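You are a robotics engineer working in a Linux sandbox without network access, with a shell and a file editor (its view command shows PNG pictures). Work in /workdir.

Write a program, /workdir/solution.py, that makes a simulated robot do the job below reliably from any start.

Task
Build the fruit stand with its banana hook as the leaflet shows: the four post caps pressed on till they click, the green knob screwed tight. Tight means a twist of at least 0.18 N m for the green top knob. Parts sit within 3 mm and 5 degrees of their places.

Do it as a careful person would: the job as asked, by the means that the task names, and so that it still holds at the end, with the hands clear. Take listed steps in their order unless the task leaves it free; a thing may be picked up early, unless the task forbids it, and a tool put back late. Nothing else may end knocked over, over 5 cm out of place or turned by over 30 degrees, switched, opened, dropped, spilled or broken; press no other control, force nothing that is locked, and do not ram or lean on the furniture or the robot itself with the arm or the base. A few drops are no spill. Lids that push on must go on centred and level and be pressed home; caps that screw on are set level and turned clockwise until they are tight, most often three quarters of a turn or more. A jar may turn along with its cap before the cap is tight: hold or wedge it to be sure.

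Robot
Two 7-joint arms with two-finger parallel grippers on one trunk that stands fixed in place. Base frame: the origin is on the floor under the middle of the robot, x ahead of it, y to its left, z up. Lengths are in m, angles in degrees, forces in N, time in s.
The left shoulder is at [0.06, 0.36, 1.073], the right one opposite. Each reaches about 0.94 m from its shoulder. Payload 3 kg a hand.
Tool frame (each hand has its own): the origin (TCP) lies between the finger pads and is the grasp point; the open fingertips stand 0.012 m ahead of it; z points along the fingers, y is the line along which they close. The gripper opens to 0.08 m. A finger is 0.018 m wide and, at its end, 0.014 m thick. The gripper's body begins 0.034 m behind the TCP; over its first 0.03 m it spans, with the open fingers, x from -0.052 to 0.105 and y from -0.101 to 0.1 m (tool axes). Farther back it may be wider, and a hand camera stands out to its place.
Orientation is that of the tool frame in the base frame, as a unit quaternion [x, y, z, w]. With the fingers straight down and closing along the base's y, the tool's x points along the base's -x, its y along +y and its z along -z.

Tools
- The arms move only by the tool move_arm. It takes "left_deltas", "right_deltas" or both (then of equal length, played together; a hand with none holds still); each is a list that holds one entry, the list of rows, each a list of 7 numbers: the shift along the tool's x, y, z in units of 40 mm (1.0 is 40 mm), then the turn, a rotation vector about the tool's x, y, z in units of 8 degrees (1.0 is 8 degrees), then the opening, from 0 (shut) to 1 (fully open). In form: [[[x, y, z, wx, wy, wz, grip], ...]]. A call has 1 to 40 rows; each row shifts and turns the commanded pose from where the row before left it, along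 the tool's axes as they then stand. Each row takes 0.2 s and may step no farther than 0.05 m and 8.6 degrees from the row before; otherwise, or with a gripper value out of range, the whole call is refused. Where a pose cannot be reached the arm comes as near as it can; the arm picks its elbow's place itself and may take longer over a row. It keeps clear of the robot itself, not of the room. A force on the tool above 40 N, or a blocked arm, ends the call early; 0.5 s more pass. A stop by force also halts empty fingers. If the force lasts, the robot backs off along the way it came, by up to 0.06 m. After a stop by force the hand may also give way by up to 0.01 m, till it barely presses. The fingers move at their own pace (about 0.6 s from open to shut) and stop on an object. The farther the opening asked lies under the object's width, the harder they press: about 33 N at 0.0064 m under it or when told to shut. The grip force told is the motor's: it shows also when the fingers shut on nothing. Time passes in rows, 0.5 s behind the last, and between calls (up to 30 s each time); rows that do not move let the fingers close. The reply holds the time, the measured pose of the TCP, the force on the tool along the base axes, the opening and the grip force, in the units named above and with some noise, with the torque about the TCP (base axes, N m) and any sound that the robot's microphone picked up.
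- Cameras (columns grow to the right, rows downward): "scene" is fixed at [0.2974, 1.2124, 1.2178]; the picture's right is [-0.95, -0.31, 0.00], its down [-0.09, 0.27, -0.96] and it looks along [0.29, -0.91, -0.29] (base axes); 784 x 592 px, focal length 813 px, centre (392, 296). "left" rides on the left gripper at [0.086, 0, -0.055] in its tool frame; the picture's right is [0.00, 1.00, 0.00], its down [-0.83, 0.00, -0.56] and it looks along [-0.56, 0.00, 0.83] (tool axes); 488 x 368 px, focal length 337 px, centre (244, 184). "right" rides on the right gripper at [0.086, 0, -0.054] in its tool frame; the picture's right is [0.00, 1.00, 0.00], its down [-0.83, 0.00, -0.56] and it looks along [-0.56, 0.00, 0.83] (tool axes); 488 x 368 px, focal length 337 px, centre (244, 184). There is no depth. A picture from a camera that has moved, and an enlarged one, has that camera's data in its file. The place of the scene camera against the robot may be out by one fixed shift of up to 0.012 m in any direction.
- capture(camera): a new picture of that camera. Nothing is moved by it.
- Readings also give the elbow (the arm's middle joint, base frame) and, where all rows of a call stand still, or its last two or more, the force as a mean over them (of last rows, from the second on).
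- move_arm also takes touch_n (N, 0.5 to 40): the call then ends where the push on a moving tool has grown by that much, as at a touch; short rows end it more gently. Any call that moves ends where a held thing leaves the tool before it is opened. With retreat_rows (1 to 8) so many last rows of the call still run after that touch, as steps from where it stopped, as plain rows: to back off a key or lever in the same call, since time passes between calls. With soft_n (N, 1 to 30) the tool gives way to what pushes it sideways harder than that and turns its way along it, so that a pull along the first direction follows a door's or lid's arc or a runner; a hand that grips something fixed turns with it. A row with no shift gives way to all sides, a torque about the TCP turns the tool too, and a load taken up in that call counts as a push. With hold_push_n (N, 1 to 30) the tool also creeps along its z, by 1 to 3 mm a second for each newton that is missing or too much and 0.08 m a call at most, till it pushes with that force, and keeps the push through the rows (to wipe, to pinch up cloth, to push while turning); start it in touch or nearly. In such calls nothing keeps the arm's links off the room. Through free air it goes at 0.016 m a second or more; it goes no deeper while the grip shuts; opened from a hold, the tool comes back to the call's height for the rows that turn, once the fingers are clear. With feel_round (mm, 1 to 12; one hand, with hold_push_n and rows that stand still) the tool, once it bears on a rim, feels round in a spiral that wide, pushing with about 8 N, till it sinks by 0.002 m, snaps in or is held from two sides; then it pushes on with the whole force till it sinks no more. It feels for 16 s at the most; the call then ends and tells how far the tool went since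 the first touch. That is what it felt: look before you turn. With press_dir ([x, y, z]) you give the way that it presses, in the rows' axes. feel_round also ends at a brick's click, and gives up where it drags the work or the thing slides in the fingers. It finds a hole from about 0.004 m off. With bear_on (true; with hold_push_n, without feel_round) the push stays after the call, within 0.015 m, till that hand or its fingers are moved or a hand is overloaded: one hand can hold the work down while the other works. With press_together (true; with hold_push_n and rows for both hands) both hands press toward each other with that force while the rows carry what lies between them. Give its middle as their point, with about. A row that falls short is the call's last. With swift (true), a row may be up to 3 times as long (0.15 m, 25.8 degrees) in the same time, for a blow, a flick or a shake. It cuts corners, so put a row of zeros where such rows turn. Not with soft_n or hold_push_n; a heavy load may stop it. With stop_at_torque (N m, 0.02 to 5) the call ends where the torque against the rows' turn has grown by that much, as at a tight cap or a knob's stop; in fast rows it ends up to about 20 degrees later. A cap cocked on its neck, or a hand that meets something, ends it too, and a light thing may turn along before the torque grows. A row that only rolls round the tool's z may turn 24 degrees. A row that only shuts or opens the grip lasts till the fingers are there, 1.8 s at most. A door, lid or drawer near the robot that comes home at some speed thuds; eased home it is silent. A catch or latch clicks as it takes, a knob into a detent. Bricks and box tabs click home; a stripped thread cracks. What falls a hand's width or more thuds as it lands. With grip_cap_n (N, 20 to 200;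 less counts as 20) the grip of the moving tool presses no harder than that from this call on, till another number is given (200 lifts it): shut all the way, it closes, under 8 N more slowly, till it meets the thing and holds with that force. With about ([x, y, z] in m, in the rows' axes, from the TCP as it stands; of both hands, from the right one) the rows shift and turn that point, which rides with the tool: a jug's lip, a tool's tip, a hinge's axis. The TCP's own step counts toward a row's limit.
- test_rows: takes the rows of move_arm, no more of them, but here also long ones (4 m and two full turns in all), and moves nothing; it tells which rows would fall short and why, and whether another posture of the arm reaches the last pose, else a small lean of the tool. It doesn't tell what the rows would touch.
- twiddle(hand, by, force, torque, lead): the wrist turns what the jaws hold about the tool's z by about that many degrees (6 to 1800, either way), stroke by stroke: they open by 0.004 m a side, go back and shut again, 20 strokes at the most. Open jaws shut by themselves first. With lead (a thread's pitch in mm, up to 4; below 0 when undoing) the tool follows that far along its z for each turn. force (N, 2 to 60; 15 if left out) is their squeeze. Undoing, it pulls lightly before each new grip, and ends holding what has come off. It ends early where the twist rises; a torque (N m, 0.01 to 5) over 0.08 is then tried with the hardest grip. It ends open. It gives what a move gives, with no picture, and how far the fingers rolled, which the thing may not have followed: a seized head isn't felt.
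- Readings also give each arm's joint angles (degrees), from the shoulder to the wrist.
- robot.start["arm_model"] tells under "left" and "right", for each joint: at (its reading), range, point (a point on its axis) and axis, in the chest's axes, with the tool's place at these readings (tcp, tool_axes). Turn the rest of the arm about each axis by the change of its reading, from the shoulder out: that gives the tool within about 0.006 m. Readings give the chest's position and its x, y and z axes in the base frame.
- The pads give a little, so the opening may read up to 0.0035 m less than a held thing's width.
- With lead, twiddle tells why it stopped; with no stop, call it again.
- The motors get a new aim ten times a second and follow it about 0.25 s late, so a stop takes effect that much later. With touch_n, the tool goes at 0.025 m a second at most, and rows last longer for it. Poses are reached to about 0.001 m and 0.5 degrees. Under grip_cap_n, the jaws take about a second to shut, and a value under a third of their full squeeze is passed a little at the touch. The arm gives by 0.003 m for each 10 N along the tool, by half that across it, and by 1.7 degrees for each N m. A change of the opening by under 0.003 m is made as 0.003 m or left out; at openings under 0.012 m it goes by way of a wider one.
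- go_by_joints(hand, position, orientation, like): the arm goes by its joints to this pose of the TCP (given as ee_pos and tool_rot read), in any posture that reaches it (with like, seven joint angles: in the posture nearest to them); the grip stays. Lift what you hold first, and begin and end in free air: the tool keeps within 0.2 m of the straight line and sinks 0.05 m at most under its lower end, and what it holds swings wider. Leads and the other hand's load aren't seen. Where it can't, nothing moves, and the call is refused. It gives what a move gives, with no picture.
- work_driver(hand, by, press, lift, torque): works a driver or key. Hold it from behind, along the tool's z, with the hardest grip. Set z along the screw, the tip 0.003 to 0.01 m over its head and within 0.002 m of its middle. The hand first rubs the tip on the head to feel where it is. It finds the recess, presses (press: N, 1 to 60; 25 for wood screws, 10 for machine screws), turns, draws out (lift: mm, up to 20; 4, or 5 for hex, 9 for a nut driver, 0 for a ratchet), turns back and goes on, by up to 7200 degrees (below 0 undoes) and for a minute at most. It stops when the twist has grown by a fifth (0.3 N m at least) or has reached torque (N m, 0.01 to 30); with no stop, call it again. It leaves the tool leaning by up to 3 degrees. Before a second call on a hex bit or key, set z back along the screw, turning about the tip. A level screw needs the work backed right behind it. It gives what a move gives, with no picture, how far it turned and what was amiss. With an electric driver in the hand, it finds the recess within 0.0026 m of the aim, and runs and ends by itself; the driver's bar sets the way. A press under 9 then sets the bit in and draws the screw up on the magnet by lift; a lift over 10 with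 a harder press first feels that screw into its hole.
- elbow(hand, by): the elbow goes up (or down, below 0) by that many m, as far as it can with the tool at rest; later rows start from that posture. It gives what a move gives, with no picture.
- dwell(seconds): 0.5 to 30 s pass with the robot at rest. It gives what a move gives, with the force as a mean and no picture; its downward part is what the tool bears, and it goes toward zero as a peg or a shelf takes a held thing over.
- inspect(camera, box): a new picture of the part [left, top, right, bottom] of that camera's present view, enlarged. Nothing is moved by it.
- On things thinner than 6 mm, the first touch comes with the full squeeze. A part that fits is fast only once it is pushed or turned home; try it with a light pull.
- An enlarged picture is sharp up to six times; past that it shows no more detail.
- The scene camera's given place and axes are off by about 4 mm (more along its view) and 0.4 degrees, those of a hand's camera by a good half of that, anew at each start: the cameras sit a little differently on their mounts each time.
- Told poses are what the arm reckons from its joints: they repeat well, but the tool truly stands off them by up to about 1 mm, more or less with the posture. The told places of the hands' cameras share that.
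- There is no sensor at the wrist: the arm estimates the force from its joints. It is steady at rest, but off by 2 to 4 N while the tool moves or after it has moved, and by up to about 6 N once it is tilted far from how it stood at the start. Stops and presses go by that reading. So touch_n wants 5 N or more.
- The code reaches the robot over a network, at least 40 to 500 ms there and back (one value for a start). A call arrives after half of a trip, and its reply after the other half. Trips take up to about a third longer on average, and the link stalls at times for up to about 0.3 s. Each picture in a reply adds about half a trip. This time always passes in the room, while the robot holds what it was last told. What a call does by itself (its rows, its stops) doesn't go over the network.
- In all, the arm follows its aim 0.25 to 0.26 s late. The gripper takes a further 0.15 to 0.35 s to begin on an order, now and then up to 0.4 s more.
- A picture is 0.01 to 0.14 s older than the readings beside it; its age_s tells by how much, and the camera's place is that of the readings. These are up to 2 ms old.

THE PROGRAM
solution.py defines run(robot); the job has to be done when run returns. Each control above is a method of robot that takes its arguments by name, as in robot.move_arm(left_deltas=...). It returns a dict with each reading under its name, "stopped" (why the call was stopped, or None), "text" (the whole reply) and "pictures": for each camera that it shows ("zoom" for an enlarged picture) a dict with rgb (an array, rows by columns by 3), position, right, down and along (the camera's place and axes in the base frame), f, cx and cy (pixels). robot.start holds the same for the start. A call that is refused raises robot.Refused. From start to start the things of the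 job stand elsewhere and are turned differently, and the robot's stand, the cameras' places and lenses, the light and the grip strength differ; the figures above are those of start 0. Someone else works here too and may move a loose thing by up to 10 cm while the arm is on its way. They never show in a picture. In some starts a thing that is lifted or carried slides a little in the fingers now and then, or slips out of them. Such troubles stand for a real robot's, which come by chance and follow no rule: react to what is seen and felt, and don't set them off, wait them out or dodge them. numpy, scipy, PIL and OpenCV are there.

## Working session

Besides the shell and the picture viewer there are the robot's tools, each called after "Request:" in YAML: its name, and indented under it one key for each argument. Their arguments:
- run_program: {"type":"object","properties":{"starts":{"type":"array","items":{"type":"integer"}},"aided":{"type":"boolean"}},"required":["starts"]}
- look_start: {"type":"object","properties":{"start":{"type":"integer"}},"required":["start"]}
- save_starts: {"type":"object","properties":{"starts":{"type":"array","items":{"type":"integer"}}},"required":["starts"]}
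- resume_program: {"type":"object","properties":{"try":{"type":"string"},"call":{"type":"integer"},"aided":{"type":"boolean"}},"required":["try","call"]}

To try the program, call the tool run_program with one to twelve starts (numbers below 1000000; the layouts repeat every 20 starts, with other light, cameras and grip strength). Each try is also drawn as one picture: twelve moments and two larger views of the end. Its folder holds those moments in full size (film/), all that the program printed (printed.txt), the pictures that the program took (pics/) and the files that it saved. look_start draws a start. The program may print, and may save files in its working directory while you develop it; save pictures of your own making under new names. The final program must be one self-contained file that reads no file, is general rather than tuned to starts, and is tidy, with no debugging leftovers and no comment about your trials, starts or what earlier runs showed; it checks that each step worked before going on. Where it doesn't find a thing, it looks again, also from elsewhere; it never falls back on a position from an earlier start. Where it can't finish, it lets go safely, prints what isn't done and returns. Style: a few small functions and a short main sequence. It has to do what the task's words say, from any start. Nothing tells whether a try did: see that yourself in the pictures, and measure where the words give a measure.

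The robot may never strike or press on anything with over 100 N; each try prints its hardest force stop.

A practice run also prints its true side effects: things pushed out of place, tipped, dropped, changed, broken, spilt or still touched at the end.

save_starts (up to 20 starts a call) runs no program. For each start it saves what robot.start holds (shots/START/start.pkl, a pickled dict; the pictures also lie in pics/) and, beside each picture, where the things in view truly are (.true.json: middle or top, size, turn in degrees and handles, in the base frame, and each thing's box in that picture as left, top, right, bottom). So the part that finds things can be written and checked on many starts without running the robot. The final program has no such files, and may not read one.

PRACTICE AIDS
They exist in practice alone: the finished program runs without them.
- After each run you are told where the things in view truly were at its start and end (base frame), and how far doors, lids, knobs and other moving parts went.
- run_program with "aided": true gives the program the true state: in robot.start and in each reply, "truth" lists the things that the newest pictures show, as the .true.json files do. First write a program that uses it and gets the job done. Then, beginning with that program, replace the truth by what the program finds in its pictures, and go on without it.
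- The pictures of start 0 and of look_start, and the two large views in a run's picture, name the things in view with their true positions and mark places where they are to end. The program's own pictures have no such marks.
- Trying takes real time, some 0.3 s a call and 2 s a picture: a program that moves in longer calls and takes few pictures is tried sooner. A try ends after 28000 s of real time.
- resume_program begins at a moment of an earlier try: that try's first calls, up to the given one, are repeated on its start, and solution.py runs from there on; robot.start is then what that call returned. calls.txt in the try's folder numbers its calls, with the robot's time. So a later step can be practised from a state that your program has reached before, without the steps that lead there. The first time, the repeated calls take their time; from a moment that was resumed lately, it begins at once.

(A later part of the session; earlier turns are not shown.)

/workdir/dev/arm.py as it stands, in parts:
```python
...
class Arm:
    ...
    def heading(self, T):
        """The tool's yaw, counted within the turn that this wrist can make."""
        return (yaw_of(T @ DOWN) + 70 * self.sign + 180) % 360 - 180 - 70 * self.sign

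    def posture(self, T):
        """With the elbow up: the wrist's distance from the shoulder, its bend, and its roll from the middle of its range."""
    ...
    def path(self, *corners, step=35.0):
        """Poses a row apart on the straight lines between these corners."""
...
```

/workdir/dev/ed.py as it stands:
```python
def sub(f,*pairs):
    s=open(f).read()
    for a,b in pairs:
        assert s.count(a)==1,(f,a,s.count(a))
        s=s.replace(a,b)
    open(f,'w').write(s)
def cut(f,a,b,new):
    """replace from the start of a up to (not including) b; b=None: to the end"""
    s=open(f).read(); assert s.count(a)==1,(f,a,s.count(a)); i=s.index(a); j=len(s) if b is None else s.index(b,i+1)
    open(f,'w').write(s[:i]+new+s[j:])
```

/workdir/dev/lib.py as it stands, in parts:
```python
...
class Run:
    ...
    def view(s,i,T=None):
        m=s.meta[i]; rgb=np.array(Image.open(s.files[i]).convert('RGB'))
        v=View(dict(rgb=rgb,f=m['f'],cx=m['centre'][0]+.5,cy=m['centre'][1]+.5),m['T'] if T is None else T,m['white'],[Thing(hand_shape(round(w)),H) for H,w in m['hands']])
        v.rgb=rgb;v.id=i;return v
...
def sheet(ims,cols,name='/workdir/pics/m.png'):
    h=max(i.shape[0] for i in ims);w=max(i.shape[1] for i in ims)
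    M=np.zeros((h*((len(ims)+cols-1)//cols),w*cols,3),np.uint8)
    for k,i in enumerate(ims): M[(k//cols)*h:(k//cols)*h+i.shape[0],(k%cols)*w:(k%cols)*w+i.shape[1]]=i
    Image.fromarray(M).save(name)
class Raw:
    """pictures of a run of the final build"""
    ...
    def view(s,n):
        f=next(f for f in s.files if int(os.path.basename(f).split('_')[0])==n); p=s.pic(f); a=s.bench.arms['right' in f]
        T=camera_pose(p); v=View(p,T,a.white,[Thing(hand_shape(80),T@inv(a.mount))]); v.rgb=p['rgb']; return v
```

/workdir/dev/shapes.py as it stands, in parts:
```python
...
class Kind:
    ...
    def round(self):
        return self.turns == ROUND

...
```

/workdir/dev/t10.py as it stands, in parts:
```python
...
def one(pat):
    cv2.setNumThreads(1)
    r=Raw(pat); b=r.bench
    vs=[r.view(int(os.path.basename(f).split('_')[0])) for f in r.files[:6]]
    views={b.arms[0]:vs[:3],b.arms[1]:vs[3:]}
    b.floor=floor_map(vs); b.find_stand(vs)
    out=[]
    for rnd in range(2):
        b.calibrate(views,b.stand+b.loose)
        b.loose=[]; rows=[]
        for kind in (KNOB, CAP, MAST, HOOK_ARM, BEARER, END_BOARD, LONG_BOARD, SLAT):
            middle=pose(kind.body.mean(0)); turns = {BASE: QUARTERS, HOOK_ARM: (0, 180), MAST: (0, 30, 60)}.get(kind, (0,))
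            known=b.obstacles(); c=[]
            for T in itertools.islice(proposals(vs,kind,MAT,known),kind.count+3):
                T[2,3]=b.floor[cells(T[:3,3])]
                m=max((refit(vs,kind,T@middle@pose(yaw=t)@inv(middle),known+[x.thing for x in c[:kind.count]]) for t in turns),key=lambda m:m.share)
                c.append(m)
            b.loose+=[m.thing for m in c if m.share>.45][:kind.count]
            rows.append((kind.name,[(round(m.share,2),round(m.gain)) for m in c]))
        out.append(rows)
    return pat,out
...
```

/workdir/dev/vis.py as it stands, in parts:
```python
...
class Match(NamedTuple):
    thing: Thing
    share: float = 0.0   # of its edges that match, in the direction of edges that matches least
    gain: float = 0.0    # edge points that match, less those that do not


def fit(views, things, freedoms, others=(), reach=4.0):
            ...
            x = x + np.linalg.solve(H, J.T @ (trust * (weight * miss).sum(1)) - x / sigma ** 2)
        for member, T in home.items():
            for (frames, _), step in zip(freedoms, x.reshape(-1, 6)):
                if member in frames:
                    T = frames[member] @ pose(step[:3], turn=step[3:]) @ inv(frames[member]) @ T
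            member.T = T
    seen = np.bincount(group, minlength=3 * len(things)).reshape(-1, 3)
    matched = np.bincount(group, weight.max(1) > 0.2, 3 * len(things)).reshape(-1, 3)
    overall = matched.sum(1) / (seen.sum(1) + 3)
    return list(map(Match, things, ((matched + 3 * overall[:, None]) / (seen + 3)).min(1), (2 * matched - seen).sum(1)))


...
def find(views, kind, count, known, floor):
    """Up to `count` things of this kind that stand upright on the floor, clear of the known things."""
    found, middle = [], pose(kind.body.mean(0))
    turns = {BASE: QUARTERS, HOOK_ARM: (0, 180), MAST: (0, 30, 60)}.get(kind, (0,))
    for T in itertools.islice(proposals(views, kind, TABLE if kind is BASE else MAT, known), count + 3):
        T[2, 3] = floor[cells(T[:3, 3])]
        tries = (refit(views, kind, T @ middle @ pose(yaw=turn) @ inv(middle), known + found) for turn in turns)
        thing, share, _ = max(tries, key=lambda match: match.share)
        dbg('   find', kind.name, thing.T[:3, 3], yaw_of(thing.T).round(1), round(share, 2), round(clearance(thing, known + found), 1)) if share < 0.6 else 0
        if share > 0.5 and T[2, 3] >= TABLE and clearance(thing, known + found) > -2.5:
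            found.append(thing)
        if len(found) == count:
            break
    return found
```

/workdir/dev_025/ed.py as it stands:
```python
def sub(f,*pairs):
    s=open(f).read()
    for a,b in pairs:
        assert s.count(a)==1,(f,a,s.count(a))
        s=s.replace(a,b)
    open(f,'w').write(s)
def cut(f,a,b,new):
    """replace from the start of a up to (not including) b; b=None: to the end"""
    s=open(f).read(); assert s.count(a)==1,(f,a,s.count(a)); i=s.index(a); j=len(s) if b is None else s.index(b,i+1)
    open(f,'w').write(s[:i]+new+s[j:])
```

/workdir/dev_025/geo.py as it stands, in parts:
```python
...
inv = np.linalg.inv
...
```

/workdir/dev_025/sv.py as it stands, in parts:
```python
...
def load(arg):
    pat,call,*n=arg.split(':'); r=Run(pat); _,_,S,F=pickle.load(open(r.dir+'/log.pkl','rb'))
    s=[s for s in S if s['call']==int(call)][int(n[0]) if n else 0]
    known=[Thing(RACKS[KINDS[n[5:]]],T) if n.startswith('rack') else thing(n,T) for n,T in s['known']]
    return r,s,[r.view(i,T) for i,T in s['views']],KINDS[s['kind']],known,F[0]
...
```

```bash
cd /workdir/dev
cat > /tmp/x.py <<'EOF'
from lib import *
r=Raw('027_start132')
for f in r.files[-42:]:
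    n=int(os.path.basename(f).split('_')[0]); v=r.view(n); a=r.bench.arms['right' in f]; T=v.T@inv(a.mount)
    print(n,a.side,T[:3,3].round(),T[:3,2],round(a.heading(T)),np.round(a.posture(T)))
r=Raw('027_start138')
sheet([r.view(n).rgb for n in (602,604,629,632,635,641,644,647,675)],3)
EOF
python3 - < /tmp/x.py; tail -42 ../runs/027_start132/calls.txt | tr '\n' ';'; ls ../runs/027_start132/film
```

```text
302 right [ 840. -213.  857.] [ 0.  0. -1.] -30 [705.  68.  85.]
305 right [ 840. -214.  857.] [-0. -0. -1.] 55 [706.  69.   1.]
308 right [ 841. -214.  857.] [-0. -0. -1.] 140 [707.  69. -84.]
314 left [ 575.  299. 1065.] [-0.01  0.   -1.  ] 0 [476.  61.  52.]
317 left [ 778.  403. 1065.] [-0.  0. -1.] -90 [663.  77. -48.]
320 left [ 609.  109. 1063.] [-0.01  0.01 -1.  ] -45 [556.  64.  25.]
325 right [ 572. -294. 1067.] [-0.01  0.01 -1.  ] 0 [475.  61.  52.]
329 right [ 775. -407. 1067.] [-0. -0. -1.] 90 [661.  76. -49.]
332 right [ 605. -108. 1066.] [-0.03 -0.02 -1.  ] 45 [557.  66.  25.]
338 right [ 934. -264. 1018.] [ 0.45  0.05 -0.89] -30 [713.  53.  81.]
341 right [ 934. -265. 1018.] [ 0.45  0.05 -0.89] 55 [713.  53.  -4.]
344 right [ 936. -265. 1018.] [ 0.46  0.05 -0.89] 140 [713.  53. -89.]
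349 right [ 840. -212.  925.] [-0.  0. -1.] -30 [710.  74.  85.]
352 right [ 840. -214.  925.] [-0. -0. -1.] 55 [709.  74.   1.]
355 right [ 842. -214.  925.] [ 0. -0. -1.] 140 [709.  74. -84.]
360 right [ 919. -247.  994.] [ 0.37  0.05 -0.93] -30 [712.  57.  82.]
363 right [ 919. -249.  995.] [ 0.37  0.05 -0.93] 55 [712.  57.  -3.]
366 right [ 920. -249.  995.] [ 0.37  0.05 -0.93] 140 [712.  56. -88.]
372 left [ 576.  299. 1064.] [-0.01 -0.   -1.  ] 0 [476.  61.  52.]
375 left [ 779.  403. 1065.] [-0.  0. -1.] -90 [663.  76. -48.]
378 left [ 609.  109. 1063.] [-0.02  0.01 -1.  ] -45 [557.  65.  25.]
383 right [ 573. -294. 1067.] [-0.01 -0.   -1.  ] 0 [476.  61.  52.]
386 right [ 775. -406. 1067.] [-0.01 -0.01 -1.  ] 90 [662.  77. -48.]
389 right [ 604. -108. 1066.] [-0.02 -0.01 -1.  ] 45 [555.  65.  25.]
395 right [ 931. -221.  940.] [ 0.43  0.07 -0.9 ] -30 [712.  48.  84.]
398 right [ 930. -222.  940.] [ 0.43  0.07 -0.9 ] 55 [711.  48.  -1.]
401 right [ 931. -222.  941.] [ 0.43  0.07 -0.9 ] 140 [712.  49. -86.]
409 left [ 575.  299. 1065.] [ 0. -0. -1.] 0 [473.  60.  52.]
412 left [ 778.  403. 1064.] [-0.  0. -1.] -90 [663.  76. -48.]
415 left [ 609.  109. 1063.] [-0.02  0.01 -1.  ] -45 [556.  65.  25.]
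420 right [ 572. -294. 1068.] [-0.01  0.   -1.  ] 0 [476.  61.  52.]
423 right [ 775. -407. 1067.] [-0.01 -0.01 -1.  ] 90 [662.  77. -48.]
426 right [ 604. -108. 1066.] [-0.03 -0.02 -1.  ] 45 [556.  65.  25.]
432 right [ 915. -261. 1003.] [ 0.36  0.04 -0.93] -30 [709.  58.  82.]
435 right [ 915. -262. 1003.] [ 0.36  0.04 -0.93] 55 [710.  58.  -4.]
438 right [ 915. -262. 1004.] [ 0.36  0.04 -0.93] 140 [711.  58. -88.]
446 left [ 576.  299. 1065.] [-0.01 -0.   -1.  ] 0 [477.  61.  52.]
449 left [ 779.  403. 1064.] [-0.    0.01 -1.  ] -90 [663.  76. -48.]
452 left [ 609.  109. 1063.] [-0.02  0.01 -1.  ] -45 [557.  65.  25.]
457 right [ 572. -295. 1068.] [-0.01  0.   -1.  ] 0 [477.  61.  52.]
460 right [ 775. -407. 1067.] [-0.01 -0.01 -1.  ] 90 [661.  76. -49.]
463 right [ 605. -108. 1066.] [-0.02 -0.01 -1.  ] 45 [555.  65.  25.]
380 938.4 s capture;381 942.0 s move_arm;382 943.1 s move_arm;383 976.4 s move_arm;384 977.7 s move_arm;385 977.9 s capture;386 983.4 s move_arm;387 984.5 s move_arm;388 984.8 s capture;389 990.0 s move_arm;390 991.1 s move_arm;391 991.4 s capture;392 1007.1 s move_arm;393 1009.1 s move_arm;394 1012.3 s move_arm;395 1013.4 s move_arm;396 1018.8 s move_arm;397 1020.0 s move_arm;398 1020.2 s capture;399 1023.8 s move_arm;400 1024.9 s move_arm;401 1025.2 s capture;402 1028.4 s move_arm;403 1029.5 s move_arm;404 1029.7 s capture;405 1033.2 s move_arm;406 1034.3 s move_arm;407 1039.6 s move_arm;408 1040.8 s move_arm;409 1041.0 s capture;410 1044.6 s move_arm;411 1045.7 s move_arm;412 1046.0 s capture;413 1049.2 s move_arm;414 1050.3 s move_arm;415 1050.6 s capture;416 1054.0 s move_arm;417 1055.2 s move_arm;418 1090.0 s move_arm;419 1091.5 s move_arm;420 1095.7 s move_arm;421 1096.8 s move_arm;00_0s.png
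01_30s.png
02_85s.png
03_118s.png
04_152s.png
05_211s.png
06_272s.png
07_379s.png
08_516s.png
09_690s.png
10_1007s.png
11_1097s.png
```

View /workdir/pics/m.png

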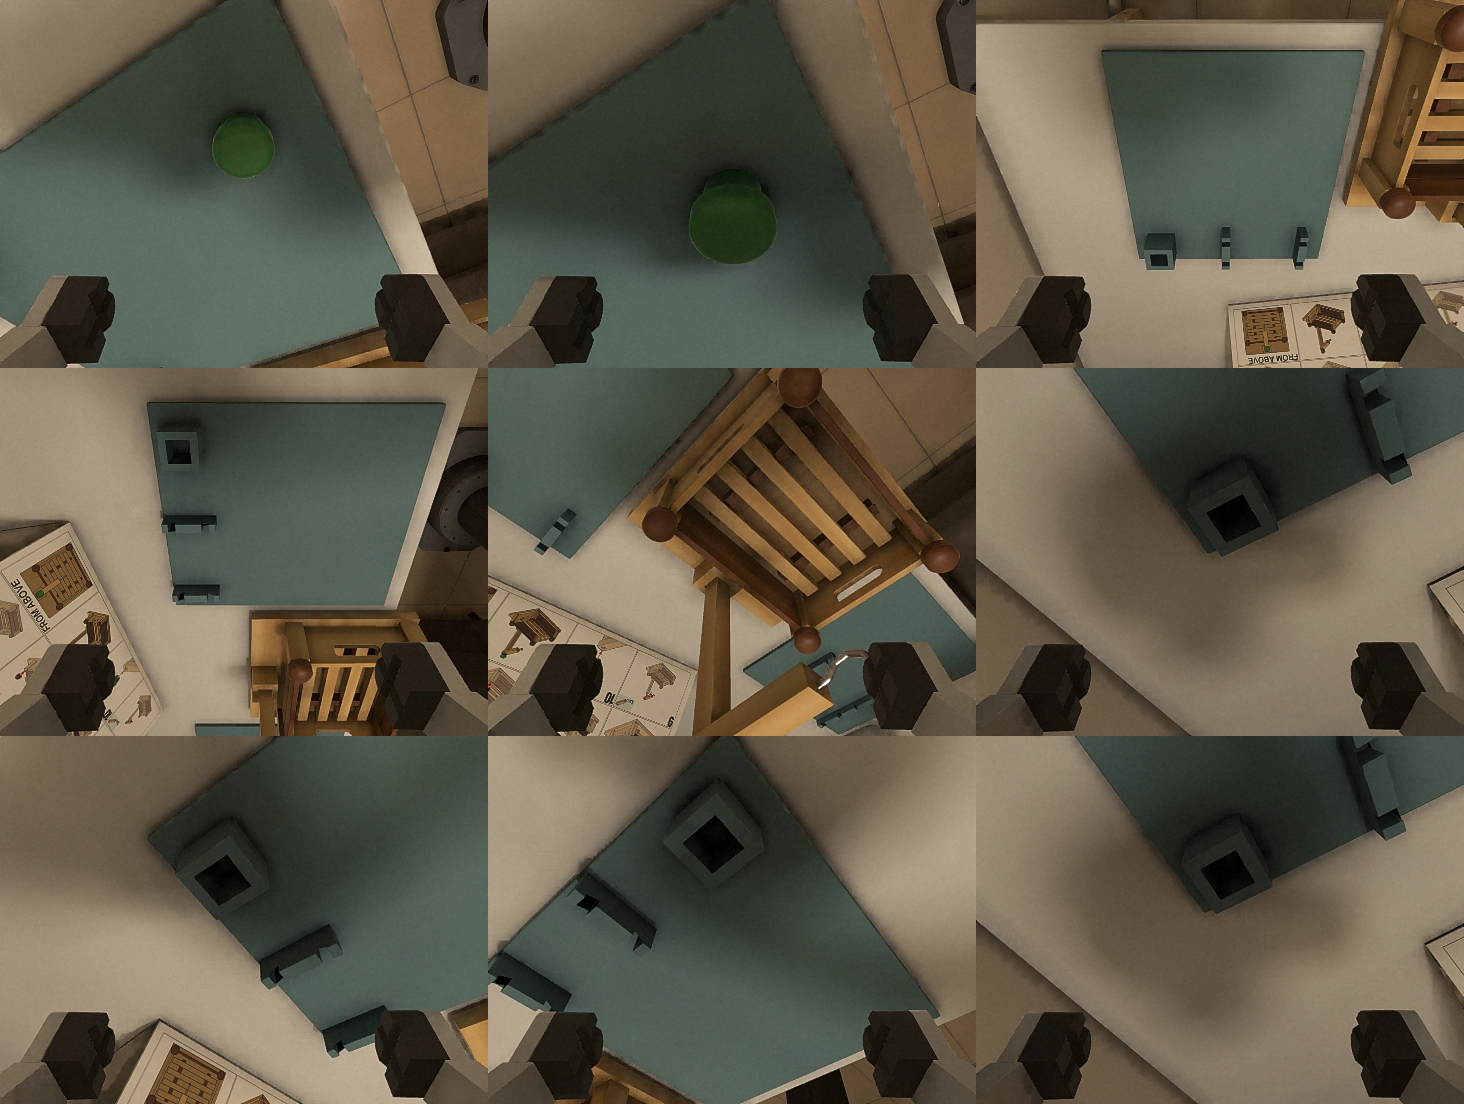

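```bash
cd /workdir; grep -h -B3 -A2 'did not slide' runs/02*/trace.txt | cut -c1-420; grep -l 'did not slide' runs/02*/printed.txt; grep -E 'search close (knob|cap)' runs/02[4-6]*/trace.txt | cut -c6-150 | sed 's/trace.txt:#//' | awk '{print $1,$2,$5,$NF}' | tr '\n' ';'
```

```text
42 move_arm right {'right_deltas': 5} [0.5766, -0.1035, 0.8556] F [-0.7, 0.6, 1.3] w 0.0499 E [0.2531, -0.2961, 1.329] J [13.0, 24.1, 13.3, 121.4, -9.6, 35.6, -57.2]  stops so far: 1, the hardest at 40 N
43 move_arm right {'right_deltas': 3} [0.5764, -0.1041, 0.9257] F [-0.2, 1.3, 0.2] w 0.08 E [0.2172, -0.306, 1.3541] J [11.4, 16.2, 15.3, 120.8, -6.3, 43.8, -59.4]  stops so far: 1, the hardest at 40 N
# 45 see_stand [662.17   9.4  740.  ] -0.1 [0.87 0.6  0.  ] 0.88
# 45 SETBACK the stand did not slide all the way
# 45 route right [ 626.68 -298.74 1060.56] 86 room 30.0 1
46 move_arm right {'right_deltas': 11} [0.6273, -0.2988, 1.0602] F [-3.4, 2.3, 1.0] w 0.08 E [0.1631, -0.3608, 1.383] J [-4.5, 3.8, 5.1, 116.9, 24.1, 59.7, -98.1]  stops so far: 1, the hardest at 40 N
runs/025_start107/printed.txt
runs/027_start139/printed.txt
025_start107/ 221 cap 0.98;025_start107/ 399 knob 0.91;025_start108/ 236 cap 0.99;025_start109/ 194 cap 0.97;025_start109/ 310 cap 0.98;025_start110/ 276 cap 0.96;025_start110/ 439 knob 0.9;025_start111/ 225 cap 0.75;025_start113/ 263 cap 0.89;025_start113/ 344 cap 0.93;025_start113/ 525 knob 0.89;025_start113/ 560 knob 0.9;025_start113/ 594 knob 0.93;025_start113/ 628 knob 0.87;025_start113/ 662 knob 0.92;025_start114/ 262 cap 0.97;025_start114/ 339 cap 0.99;025_start117/ 279 cap 0.96;025_start117/ 361 cap 0.93;025_start117/ 600 knob 0.93;026_start107/ 515 cap 0.98;026_start108/ 728 cap 0.9;026_start108/ 744 cap 0.93;026_start108/ 771 cap 0.96;026_start108/ 797 cap 0.94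;026_start108/ 823 cap 0.97;026_start108/ 866 cap 0.93;026_start108/ 891 cap 0.76;026_start108/ 936 cap 0.9;026_start108/ 962 cap 0.97;026_start108/ 1221 knob 0.95;026_start108/ 1245 knob 0.98;026_start108/ 1269 knob 0.93;026_start109/ 590 cap 0.97;026_start110/ 741 knob 0.88;026_start110/ 766 knob 0.93;026_start111/ 470 cap 0.99;026_start114/ 432 cap 0.96;026_start114/ 706 knob 0.96;026_start114/ 732 knob 0.97;026_start114/ 757 knob 0.9;
```

```bash
cd /workdir; sed -n '/=== STEP 2 /,/=== STEP 3 /p' runs/025_start107/trace.txt | cut -c1-330 | grep -v route | sed -n 8,50p; grep -c . runs/025_start107/trace.txt; grep -h 'force' runs/02*/trace.txt | grep -v 'twiddle' | cut -c1-330 | head -20
```

```text
615
224 move_arm left {'left_deltas': 9, 'touch_n': 10} [0.67, 0.3242, 0.773] F [0.3, -0.7, 0.6] w 0.0357 E [0.32, 0.3509, 1.271] J [1.3, 38.1, 2.0, 111.8, -2.4, 30.4, -85.3] stopped in row 8 (left hand): the force on the tool changed by as much as was asked; the commanded pose now lies on the row's line, as far along as the tool go
405 move_arm right {'right_deltas': 17, 'touch_n': 10} [0.6217, -0.1113, 0.8187] F [0.1, 0.8, 0.6] w 0.0076 E [0.267, -0.25, 1.2999] J [30.1, 31.3, -5.8, 118.2, -1.6, 23.5, 26.3] stopped in row 17 (right hand): the force on the tool changed by as much as was asked; the commanded pose now lies on the row's line, as far along as t
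# 405 set_in end board above 0.25 stopped in row 17 (right hand): the force on the tool changed by as much as was asked; the commanded pose now lies on the row's line, as far along as the tool got
578 move_arm right {'right_deltas': 17, 'touch_n': 6} [0.74, -0.001, 1.0251] F [0.7, -0.4, -0.2] w 0.0309 E [0.2979, -0.203, 1.233] J [38.7, 46.7, -18.8, 57.4, 13.2, 76.3, 22.7] stopped in row 15 (right hand): the force on the tool changed by as much as was asked; the commanded pose now lies on the row's line, as far along as th
# 578 screw_on touch 6.43 stopped in row 15 (right hand): the force on the tool changed by as much as was asked; the commanded pose now lies on the row's line, as far along as the tool got
432 move_arm right {'right_deltas': 1} [0.7136, -0.341, 0.7603] F [1.1, -0.8, 3.8] w 0.0464 E [0.34, -0.3188, 1.236] J [11.1, 45.5, -9.8, 100.6, 12.2, 34.8, -66.3] stopped in row 1 (right hand): the force on the tool passed its limit at 40 N (the readings are from after the stop); the commanded pose is now the measured one stops
467 move_arm right {'right_deltas': 9, 'touch_n': 10} [0.7138, -0.3398, 0.7604] F [-1.3, -2.3, 2.0] w 0.052 E [0.3409, -0.3319, 1.2381] J [7.4, 45.2, -5.8, 100.7, 7.2, 34.4, -63.1] stopped in row 9 (right hand): the force on the tool passed its limit at 40 N (the readings are from after the stop); the commanded pose is now the m
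502 move_arm right {'right_deltas': 9, 'touch_n': 10} [0.7137, -0.3398, 0.7606] F [-0.2, -1.6, 3.3] w 0.052 E [0.3407, -0.347, 1.238] J [3.1, 44.9, -1.4, 100.8, 1.9, 34.2, -60.2] stopped in row 9 (right hand): the force on the tool changed by as much as was asked; the commanded pose now lies on the row's line, as far along as th
537 move_arm right {'right_deltas': 9, 'touch_n': 10} [0.7126, -0.3393, 0.7604] F [0.6, -3.6, 2.4] w 0.0519 E [0.3411, -0.3601, 1.2389] J [-0.9, 44.9, 2.8, 101.0, -3.6, 34.2, -56.6] stopped in row 9 (right hand): the force on the tool changed by as much as was asked; the commanded pose now lies on the row's line, as far along as
548 move_arm right {'right_deltas': 10, 'touch_n': 10} [0.7139, -0.3401, 0.7606] F [-1.2, -0.6, 2.7] w 0.052 E [0.3419, -0.362, 1.238] J [-1.4, 45.0, 3.3, 100.7, -4.2, 34.3, -56.4] stopped in row 10 (right hand): the force on the tool changed by as much as was asked; the commanded pose now lies on the row's line, as far along as
583 move_arm right {'right_deltas': 9, 'touch_n': 10} [0.7145, -0.3398, 0.7604] F [-2.0, -1.7, 2.0] w 0.052 E [0.3419, -0.3699, 1.2369] J [-3.7, 45.3, 5.8, 100.5, -7.3, 34.5, -54.4] stopped in row 9 (right hand): the force on the tool changed by as much as was asked; the commanded pose now lies on the row's line, as far along as
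618 move_arm right {'right_deltas': 9, 'touch_n': 10} [0.7143, -0.34, 0.7604] F [-0.3, -1.5, 2.5] w 0.052 E [0.342, -0.3811, 1.2362] J [-7.0, 45.6, 9.1, 100.4, -11.5, 34.8, -51.7] stopped in row 9 (right hand): the force on the tool changed by as much as was asked; the commanded pose now lies on the row's line, as far along as t
653 move_arm right {'right_deltas': 10, 'touch_n': 10} [0.7142, -0.3402, 0.7605] F [-0.4, -2.1, 2.7] w 0.052 E [0.342, -0.394, 1.2341] J [-10.6, 46.1, 13.0, 100.2, -16.1, 35.5, -48.8] stopped in row 10 (right hand): the force on the tool changed by as much as was asked; the commanded pose now lies on the row's line, as far along
664 move_arm right {'right_deltas': 9, 'touch_n': 10} [0.7143, -0.3398, 0.7602] F [0.6, -2.8, 3.0] w 0.052 E [0.3421, -0.3929, 1.2341] J [-10.4, 46.1, 12.8, 100.3, -16.0, 35.4, -48.9] stopped in row 9 (right hand): the force on the tool changed by as much as was asked; the commanded pose now lies on the row's line, as far along 
700 move_arm right {'right_deltas': 9, 'touch_n': 10} [0.7144, -0.3402, 0.7603] F [-0.3, -1.8, 3.4] w 0.052 E [0.3421, -0.402, 1.2329] J [-12.9, 46.6, 15.4, 100.1, -19.1, 35.9, -47.0] stopped in row 9 (right hand): the force on the tool changed by as much as was asked; the commanded pose now lies on the row's line, as far along 
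736 move_arm right {'right_deltas': 9, 'touch_n': 10} [0.7142, -0.3393, 0.7604] F [-0.2, -0.6, 2.7] w 0.052 E [0.342, -0.3909, 1.2352] J [-9.8, 46.0, 12.2, 100.3, -15.4, 35.4, -49.1] stopped in row 9 (right hand): the force on the tool changed by as much as was asked; the commanded pose now lies on the row's line, as far along a
800 move_arm right {'right_deltas': 9, 'touch_n': 10} [0.7162, -0.4051, 0.7602] F [0.4, -1.9, 4.5] w 0.052 E [0.341, -0.4, 1.2349] J [-10.1, 45.7, 6.5, 99.7, -8.3, 35.0, -60.1] stopped in row 9 (right hand): the force on the tool changed by as much as was asked; the commanded pose now lies on the row's line, as far along as the 
836 move_arm right {'right_deltas': 10, 'touch_n': 10} [0.7167, -0.4045, 0.7605] F [-0.1, -2.0, 2.3] w 0.052 E [0.3401, -0.4129, 1.2332] J [-13.8, 46.2, 10.5, 99.4, -12.8, 35.6, -57.5] stopped in row 10 (right hand): the force on the tool changed by as much as was asked; the commanded pose now lies on the row's line, as far alon
873 move_arm right {'right_deltas': 9, 'touch_n': 10} [0.7173, -0.4054, 0.7603] F [-0.3, -1.8, 2.3] w 0.052 E [0.3421, -0.395, 1.2349] J [-8.5, 45.7, 4.8, 99.4, -5.9, 35.1, -61.9] stopped in row 9 (right hand): the force on the tool changed by as much as was asked; the commanded pose now lies on the row's line, as far along as t
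980 move_arm right {'right_deltas': 17, 'touch_n': 6} [0.7406, 0.0017, 1.0243] F [-1.3, -3.6, 1.3] w 0.0309 E [0.3211, -0.243, 1.23] J [19.9, 47.0, 14.8, 56.3, -11.9, 76.6, 32.3] stopped in row 15 (right hand): the force on the tool changed by as much as was asked; the commanded pose now lies on the row's line, as far along as t
```

```bash
cd /workdir; sed -n 1,75p runs/025_start107/trace.txt | cut -c1-400 | grep -v route | sed -n 22,46p; grep -h -E "^[0-9]+ move_arm left \{'left_deltas': [0-9]+, 'right_deltas': [0-9]{2}" runs/02[3-6]*/trace.txt | cut -c1-150 | awk '{print $6,$8,$9,$10,$11,$12,$13,$14,$15}' | head -60
```

```text
# 24    find mast [ 837.64 -381.35  748.  ] 177.2 0.53 30.0
# 24    find end board [ 515.19 -187.93    0.  ] 90.1 0.1 30.0
# 24 survey [711.94  19.27 740.  ] missing []
# 24 === STEP 5  wall 53
25 move_arm left {'left_deltas': 7} [0.6275, 0.1323, 1.0596] F [-1.0, 1.3, 1.1] w 0.08 E [0.1959, 0.3141, 1.3662] J [13.2, 11.5, 9.4, 105.4, -2.4, 63.1, -66.5] 
26 move_arm left {'left_deltas': 5} [0.6272, 0.1317, 0.9252] F [-2.3, -0.2, 0.7] w 0.08 E [0.241, 0.304, 1.3389] J [13.4, 21.0, 9.0, 113.2, -4.6, 46.0, -65.1] 
27 move_arm right {'right_deltas': 8} [0.6267, -0.0939, 1.0599] F [-1.8, -0.5, 0.8] w 0.08 E [0.209, -0.307, 1.359] J [11.8, 14.5, 14.7, 101.6, -4.0, 64.6, -62.1] 
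28 move_arm right {'right_deltas': 5} [0.6258, -0.0932, 0.9251] F [-1.3, 0.3, 0.0] w 0.08 E [0.251, -0.298, 1.33] J [12.5, 23.6, 13.7, 109.5, -7.1, 47.8, -60.2] 
# 30 see_stand [712.7   19.28 740.  ] -0.11 [0.94 0.11 0.  ] 0.92
31 move_arm left {'left_deltas': 6, 'touch_n': 10} [0.6277, 0.1318, 0.8601] F [-1.1, 0.6, 2.1] w 0.0499 E [0.27, 0.2958, 1.3149] J [13.8, 27.8, 8.3, 113.8, -6.3, 38.7, -64.0] 
32 move_arm right {'right_deltas': 6, 'touch_n': 10} [0.6267, -0.0934, 0.8608] F [-0.5, 1.4, 2.0] w 0.0499 E [0.2781, -0.2899, 1.306] J [13.2, 30.2, 12.5, 110.1, -9.2, 40.8, -58.9] 
# 34 see_stand [712.57  19.16 740.  ] -0.08 [-0.14 -0.12  0.  ] 0.85
35 move_arm left {'left_deltas': 11, 'touch_n': 10} [0.6281, 0.132, 0.8148] F [-1.0, 1.2, 1.3] w 0.0499 E [0.2901, 0.287, 1.2931] J [15.6, 33.0, 6.3, 113.2, -6.2, 34.0, -64.0] 
36 move_arm right {'right_deltas': 11, 'touch_n': 10} [0.6269, -0.0941, 0.8158] F [-0.8, 0.7, 1.5] w 0.0499 E [0.2971, -0.2841, 1.2839] J [13.9, 35.3, 11.4, 109.5, -10.8, 36.4, -58.0] 
# 36    lag [ 0.98  0.21 -0.8 ] [-0.16 -0.16 -0.08]
37 move_arm left {'left_deltas': 1, 'right_deltas': 1} [0.6275, 0.1312, 0.8151] F [-4.6, 0.2, 1.4] w 0.026 E [0.2901, 0.287, 1.2931] J [15.4, 33.0, 6.5, 113.1, -6.0, 34.1, -64.2] 
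38 move_arm left {'left_deltas': 16, 'right_deltas': 16} [0.5764, 0.122, 0.8147] F [-3.4, 1.4, 0.1] w 0.026 E [0.267, 0.285, 1.314] J [17.1, 27.8, 7.3, 122.7, -6.6, 29.8, -61.0] stopped in row 11 (right hand): the force on the tool passed its limit at 40 N (the readings are from after the stop); the commanded pose is now the measured one stops so far: 1, the hardest at 40 N stopped in row 11 (righ
# 38    lag [ 9.65 40.57  0.3 ] [ 0.11 -0.05  0.15]
# 38    lag [ -8.81 -40.05  -0.4 ] [-0.04  0.25 -0.1 ]
39 move_arm left {'left_deltas': 1, 'right_deltas': 1} [0.5769, 0.1218, 0.8147] F [-0.7, 0.0, 0.8] w 0.0499 E [0.267, 0.285, 1.314] J [17.1, 27.9, 7.2, 122.7, -6.6, 29.7, -60.9]  stops so far: 1, the hardest at 40 N
40 move_arm left {'left_deltas': 5} [0.5771, 0.122, 0.8547] F [-0.8, -1.2, 0.2] w 0.0499 E [0.246, 0.2931, 1.3332] J [16.3, 22.8, 8.3, 123.3, -5.5, 34.1, -61.7]  stops so far: 1, the hardest at 40 N
41 move_arm left {'left_deltas': 3} [0.577, 0.1218, 0.9248] F [-1.4, -0.1, -0.1] w 0.08 E [0.2101, 0.3049, 1.358] J [15.2, 14.9, 9.7, 122.6, -3.5, 42.7, -63.0]  stops so far: 1, the hardest at 40 N
42 move_arm right {'right_deltas': 5} [0.5766, -0.1035, 0.8556] F [-0.7, 0.6, 1.3] w 0.0499 E [0.2531, -0.2961, 1.329] J [13.0, 24.1, 13.3, 121.4, -9.6, 35.6, -57.2]  stops so far: 1, the hardest at 40 N
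43 move_arm right {'right_deltas': 3} [0.5764, -0.1041, 0.9257] F [-0.2, 1.3, 0.2] w 0.08 E [0.2172, -0.306, 1.3541] J [11.4, 16.2, 15.3, 120.8, -6.3, 43.8, -59.4]  stops so far: 1, the hardest at 40 N
# 45 see_stand [662.17   9.4  740.  ] -0.1 [0.87 0.6  0.  ] 0.88
'right_deltas': [0.5362, 0.1129, 0.8149] F [1.9, 2.3, 0.1] w
'right_deltas': [0.627, 0.1317, 0.8427] F [-2.7, -0.1, 1.3] w
'right_deltas': [0.5355, 0.1126, 0.8144] F [-0.7, 3.5, -0.4] w
'right_deltas': [0.6324, 0.1336, 0.8427] F [-4.9, -2.1, 3.1] w
'right_deltas': [0.5357, 0.1128, 0.8151] F [6.4, -0.1, -0.6] w
'right_deltas': [0.5999, 0.1433, 0.8432] F [-1.8, -1.4, -0.8] w
'right_deltas': [0.5355, 0.1127, 0.8147] F [-0.2, 4.0, 0.7] w
'right_deltas': [0.6092, 0.1315, 0.8423] F [-6.7, -0.3, -0.1] w
'right_deltas': [0.5949, 0.1278, 0.8154] F [6.4, -3.4, -1.2] w
'right_deltas': [0.5367, 0.1125, 0.8153] F [5.7, 1.0, -0.4] w
'right_deltas': [0.6546, 0.1262, 0.8423] F [-1.9, -1.4, 0.2] w
'right_deltas': [0.5957, 0.1287, 0.8154] F [2.5, 3.0, 1.2] w
'right_deltas': [0.5359, 0.1133, 0.8144] F [3.1, 3.7, -0.2] w
'right_deltas': [0.6482, 0.1279, 0.843] F [-4.1, 4.4, 1.1] w
'right_deltas': [0.5355, 0.1127, 0.8152] F [0.8, 4.3, 0.7] w
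'right_deltas': [0.6078, 0.1277, 0.8423] F [-0.1, -2.9, -0.4] w
'right_deltas': [0.5356, 0.1127, 0.8151] F [0.1, 3.1, 2.0] w
'right_deltas': [0.6346, 0.1444, 0.8425] F [-3.8, -2.2, 2.9] w
'right_deltas': [0.5361, 0.1121, 0.8148] F [4.7, 3.2, -0.7] w
'right_deltas': [0.6176, 0.1219, 0.843] F [-0.2, 1.3, -2.3] w
'right_deltas': [0.5359, 0.1121, 0.8151] F [1.9, 1.1, -0.4] w
'right_deltas': [0.6261, 0.1319, 0.8422] F [-2.7, -2.9, 0.8] w
'right_deltas': [0.5356, 0.1122, 0.815] F [-0.2, 1.9, 1.1] w
'right_deltas': [0.6402, 0.1467, 0.8436] F [-1.8, 1.6, 1.8] w
'right_deltas': [0.5949, 0.1273, 0.8144] F [3.8, -0.9, 0.3] w
'right_deltas': [0.5358, 0.1135, 0.8141] F [1.6, 0.1, 0.2] w
'right_deltas': [0.6754, 0.1229, 0.8427] F [-5.8, -0.1, -0.7] w
'right_deltas': [0.5352, 0.1129, 0.8148] F [-0.1, -0.2, -0.3] w
'right_deltas': [0.5357, 0.1128, 0.8151] F [1.0, -0.1, 0.3] w
'right_deltas': [0.5943, 0.1275, 0.8144] F [5.8, 0.7, 0.6] w
'right_deltas': [0.5351, 0.1141, 0.8145] F [2.4, 1.4, 0.4] w
'right_deltas': [0.5474, 0.1176, 0.8148] F [-2.4, -0.2, 1.3] w
'right_deltas': [0.5957, 0.1276, 0.8155] F [6.9, -3.8, 0.4] w
'right_deltas': [0.5367, 0.1118, 0.8152] F [6.2, 1.1, -2.0] w
'right_deltas': [0.5946, 0.1284, 0.8151] F [2.4, 1.3, 3.3] w
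'right_deltas': [0.5351, 0.1122, 0.8156] F [4.1, -2.3, 0.4] w
'right_deltas': [0.5764, 0.122, 0.8147] F [-3.4, 1.4, 0.1] w
'right_deltas': [0.536, 0.112, 0.815] F [2.8, 1.4, -0.3] w
'right_deltas': [0.5358, 0.1123, 0.8147] F [-2.0, 2.5, 1.0] w
'right_deltas': [0.5359, 0.1132, 0.8147] F [2.9, 3.9, -0.8] w
'right_deltas': [0.5363, 0.1127, 0.815] F [1.5, 0.4, 1.1] w
'right_deltas': [0.5363, 0.1133, 0.8145] F [-0.9, 2.1, -0.3] w
'right_deltas': [0.5349, 0.1127, 0.815] F [1.3, 2.0, 1.5] w
'right_deltas': [0.5354, 0.113, 0.8145] F [0.6, 1.9, -0.7] w
'right_deltas': [0.5356, 0.113, 0.8143] F [3.1, 2.8, 1.4] w
'right_deltas': [0.5359, 0.1126, 0.8145] F [3.6, 1.0, 0.3] w
'right_deltas': [0.6414, 0.1475, 0.8431] F [-2.1, -3.7, -1.0] w
'right_deltas': [0.5948, 0.1278, 0.8148] F [-0.5, 0.7, 2.7] w
'right_deltas': [0.5364, 0.1124, 0.8149] F [1.2, 2.7, 1.1] w
'right_deltas': [0.6767, 0.1239, 0.8425] F [-3.8, 3.1, 0.0] w
'right_deltas': [0.5946, 0.1288, 0.8144] F [1.6, 5.0, -2.0] w
'right_deltas': [0.5363, 0.1122, 0.8146] F [1.2, 1.7, 1.2] w
'right_deltas': [0.6466, 0.1299, 0.843] F [-7.6, 1.8, 1.8] w
'right_deltas': [0.5946, 0.1278, 0.815] F [2.5, -1.4, 1.1] w
'right_deltas': [0.5355, 0.1121, 0.8145] F [-0.4, -1.1, 4.4] w
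'right_deltas': [0.6486, 0.121, 0.843] F [-6.0, -2.2, 3.5] w
'right_deltas': [0.5948, 0.1274, 0.8145] F [1.4, 1.3, -0.3] w
'right_deltas': [0.5359, 0.1118, 0.8149] F [1.1, -1.2, 1.9] w
'right_deltas': [0.6527, 0.1229, 0.8429] F [-1.4, -1.9, -0.1] w
```

```bash
cd /workdir/dev; python3 - <<'EOF'
from ed import *
sub('vis.py',
("""    share: float = 0.0   # of its edges that match, in the direction of edges that matches least
    gain: float = 0.0    # edge points that match, less those that do not
""","""    share: float = 0.0   # of its edges that match, in the direction of edges that matches least
    whole: float = 0.0   # of all its edges that match
    gain: float = 0.0    # edge points that match, less those that do not
"""),
("""    overall = matched.sum(1) / (seen.sum(1) + 3)
    return list(map(Match, things, ((matched + 3 * overall[:, None]) / (seen + 3)).min(1), (2 * matched - seen).sum(1)))
""","""    whole = matched.sum(1) / (seen.sum(1) + 3)
    share = ((matched + 3 * whole[:, None]) / (seen + 3)).min(1)
    return list(map(Match, things, share, whole, (2 * matched - seen).sum(1)))
"""))
EOF
grep -n 'share, _' *.py | grep -v '^t[0-9]' | cut -c1-170
sed -i 's/for rnd in range(2)/for rnd in range(1)/; s/(round(m.share,2),round(m.gain))/(round(m.share,2),round(m.gain),round(m.whole,2))/; s/b.floor=floor_map(vs); b.find_stand(vs)/b.floor=floor_map(vs); b.find_stand(vs)/' t10.py
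sed -i 's/thing, share, _ = max(tries/thing, share, *_ = max(tries/' vis.py
time OMP_NUM_THREADS=1 OPENBLAS_NUM_THREADS=1 python3 t10.py $(ls ../runs | grep -E '^02[2-7]'); python3 -c "
import pickle,collections,numpy as np
cnt=dict(knob=1,cap=4,mast=1,bearer=2,slat=4);cnt.update({'hook arm':1,'end board':2,'long board':4})
T=collections.defaultdict(list);F=collections.defaultdict(list)
for pat,out in pickle.load(open('/tmp/t10.pkl','rb')):
    for rows in out:
        for n,c in rows:
            c=sorted(c,key=lambda x:-x[1]); T[n]+=[(*x,pat[-3:]) for x in c[:cnt[n]]]; F[n]+=[(*x,pat[-3:]) for x in c[cnt[n]:]]
f=lambda v:' '.join(f'{a}/{w}@{c}' for a,b,w,c in v)
for n in T: print(n,'\n  T whole',f(sorted(T[n],key=lambda x:x[2])[:8]),'\n  F whole',f(sorted(F[n],key=lambda x:-x[2])[:8]))
"
```

```text
cell.py:153:            seen, share, _ = refit(views, part.kind, part.T, self.obstacles(part))
cell.py:180:            seen, share, _ = search(views, part.kind, part.middle, known, self.floor)
cell.py:185:            seen, share, _ = search(views, part.kind, guess.middle, known, self.floor)
steps.py:77:    seen, share, _ = refit([bench.look(arm)], part.kind, part.T, bench.obstacles(part), spread=0.5)
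steps.py:579:    seen, share, _ = refit(views, BASE, bench.base.T, bench.obstacles(bench.base), spread=0.7)
vis.py:229:        thing, share, _ = max(tries, key=lambda match: match.share)
knob 
  T whole 0.8/0.8@106 0.84/0.84@137 0.85/0.85@134 0.86/0.86@114 0.87/0.87@113 0.87/0.87@129 0.87/0.87@100 0.87/0.87@114 
  F whole 
cap 
  T whole 0.88/0.88@132 0.89/0.89@118 0.89/0.89@118 0.89/0.89@139 0.9/0.9@117 0.9/0.9@133 0.91/0.91@112 0.91/0.91@120 
  F whole 0.64/0.64@129 0.64/0.64@107 0.63/0.63@123 0.63/0.63@128 0.63/0.63@128 0.63/0.63@108 0.62/0.62@118 0.62/0.62@113
mast 
  T whole 0.58/0.71@129 0.66/0.72@100 0.6/0.72@129 0.55/0.72@107 0.59/0.73@111 0.66/0.73@105 0.56/0.73@107 0.58/0.73@137 
  F whole 0.45/0.46@119 0.46/0.46@131 0.43/0.43@139 0.41/0.42@119 0.41/0.42@123 0.4/0.42@110 0.37/0.41@114 0.39/0.4@118
hook arm 
  T whole 0.72/0.85@108 0.71/0.87@108 0.73/0.88@113 0.67/0.88@104 0.73/0.88@113 0.69/0.88@107 0.7/0.88@110 0.75/0.88@137 
  F whole 0.43/0.56@138 0.41/0.55@126 0.46/0.53@114 0.38/0.53@111 0.43/0.53@113 0.46/0.52@106 0.42/0.51@125 0.42/0.51@114
bearer 
  T whole 0.84/0.86@106 0.82/0.88@113 0.84/0.88@113 0.82/0.88@132 0.87/0.88@135 0.83/0.89@102 0.87/0.89@112 0.84/0.89@119 
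  F whole 0.38/0.58@111 0.44/0.56@110 0.41/0.55@112 0.36/0.54@121 0.34/0.54@129 0.35/0.54@110 0.27/0.54@131 0.32/0.54@134
end board 
  T whole 0.17/0.42@112 0.22/0.43@112 0.8/0.83@105 0.74/0.83@139 0.76/0.84@116 0.83/0.84@122 0.77/0.84@109 0.85/0.85@102 
  F whole 0.49/0.56@102 0.31/0.48@121 0.26/0.48@108 0.28/0.46@113 0.28/0.46@118 0.26/0.46@110 0.26/0.45@123 0.3/0.45@138
long board 
  T whole 0.79/0.8@114 0.79/0.81@114 0.79/0.81@114 0.82/0.82@107 0.82/0.83@113 0.81/0.83@107 0.78/0.84@113 0.82/0.84@116 
  F whole 0.26/0.62@119 0.28/0.59@117 0.31/0.58@117 0.15/0.57@113 0.15/0.55@113 0.43/0.55@100 0.33/0.53@100 0.26/0.53@115
slat 
  T whole 0.57/0.71@120 0.67/0.73@109 0.66/0.75@132 0.77/0.76@114 0.71/0.76@109 0.71/0.76@114 0.65/0.76@139 0.68/0.77@128 
  F whole 0.2/0.45@112 0.19/0.43@112 0.34/0.43@103 0.35/0.37@110 0.31/0.35@104 0.31/0.35@134 0.3/0.34@100 0.33/0.34@129
real	4m47.569s
user	9m17.044s
sys	0m11.040s
```

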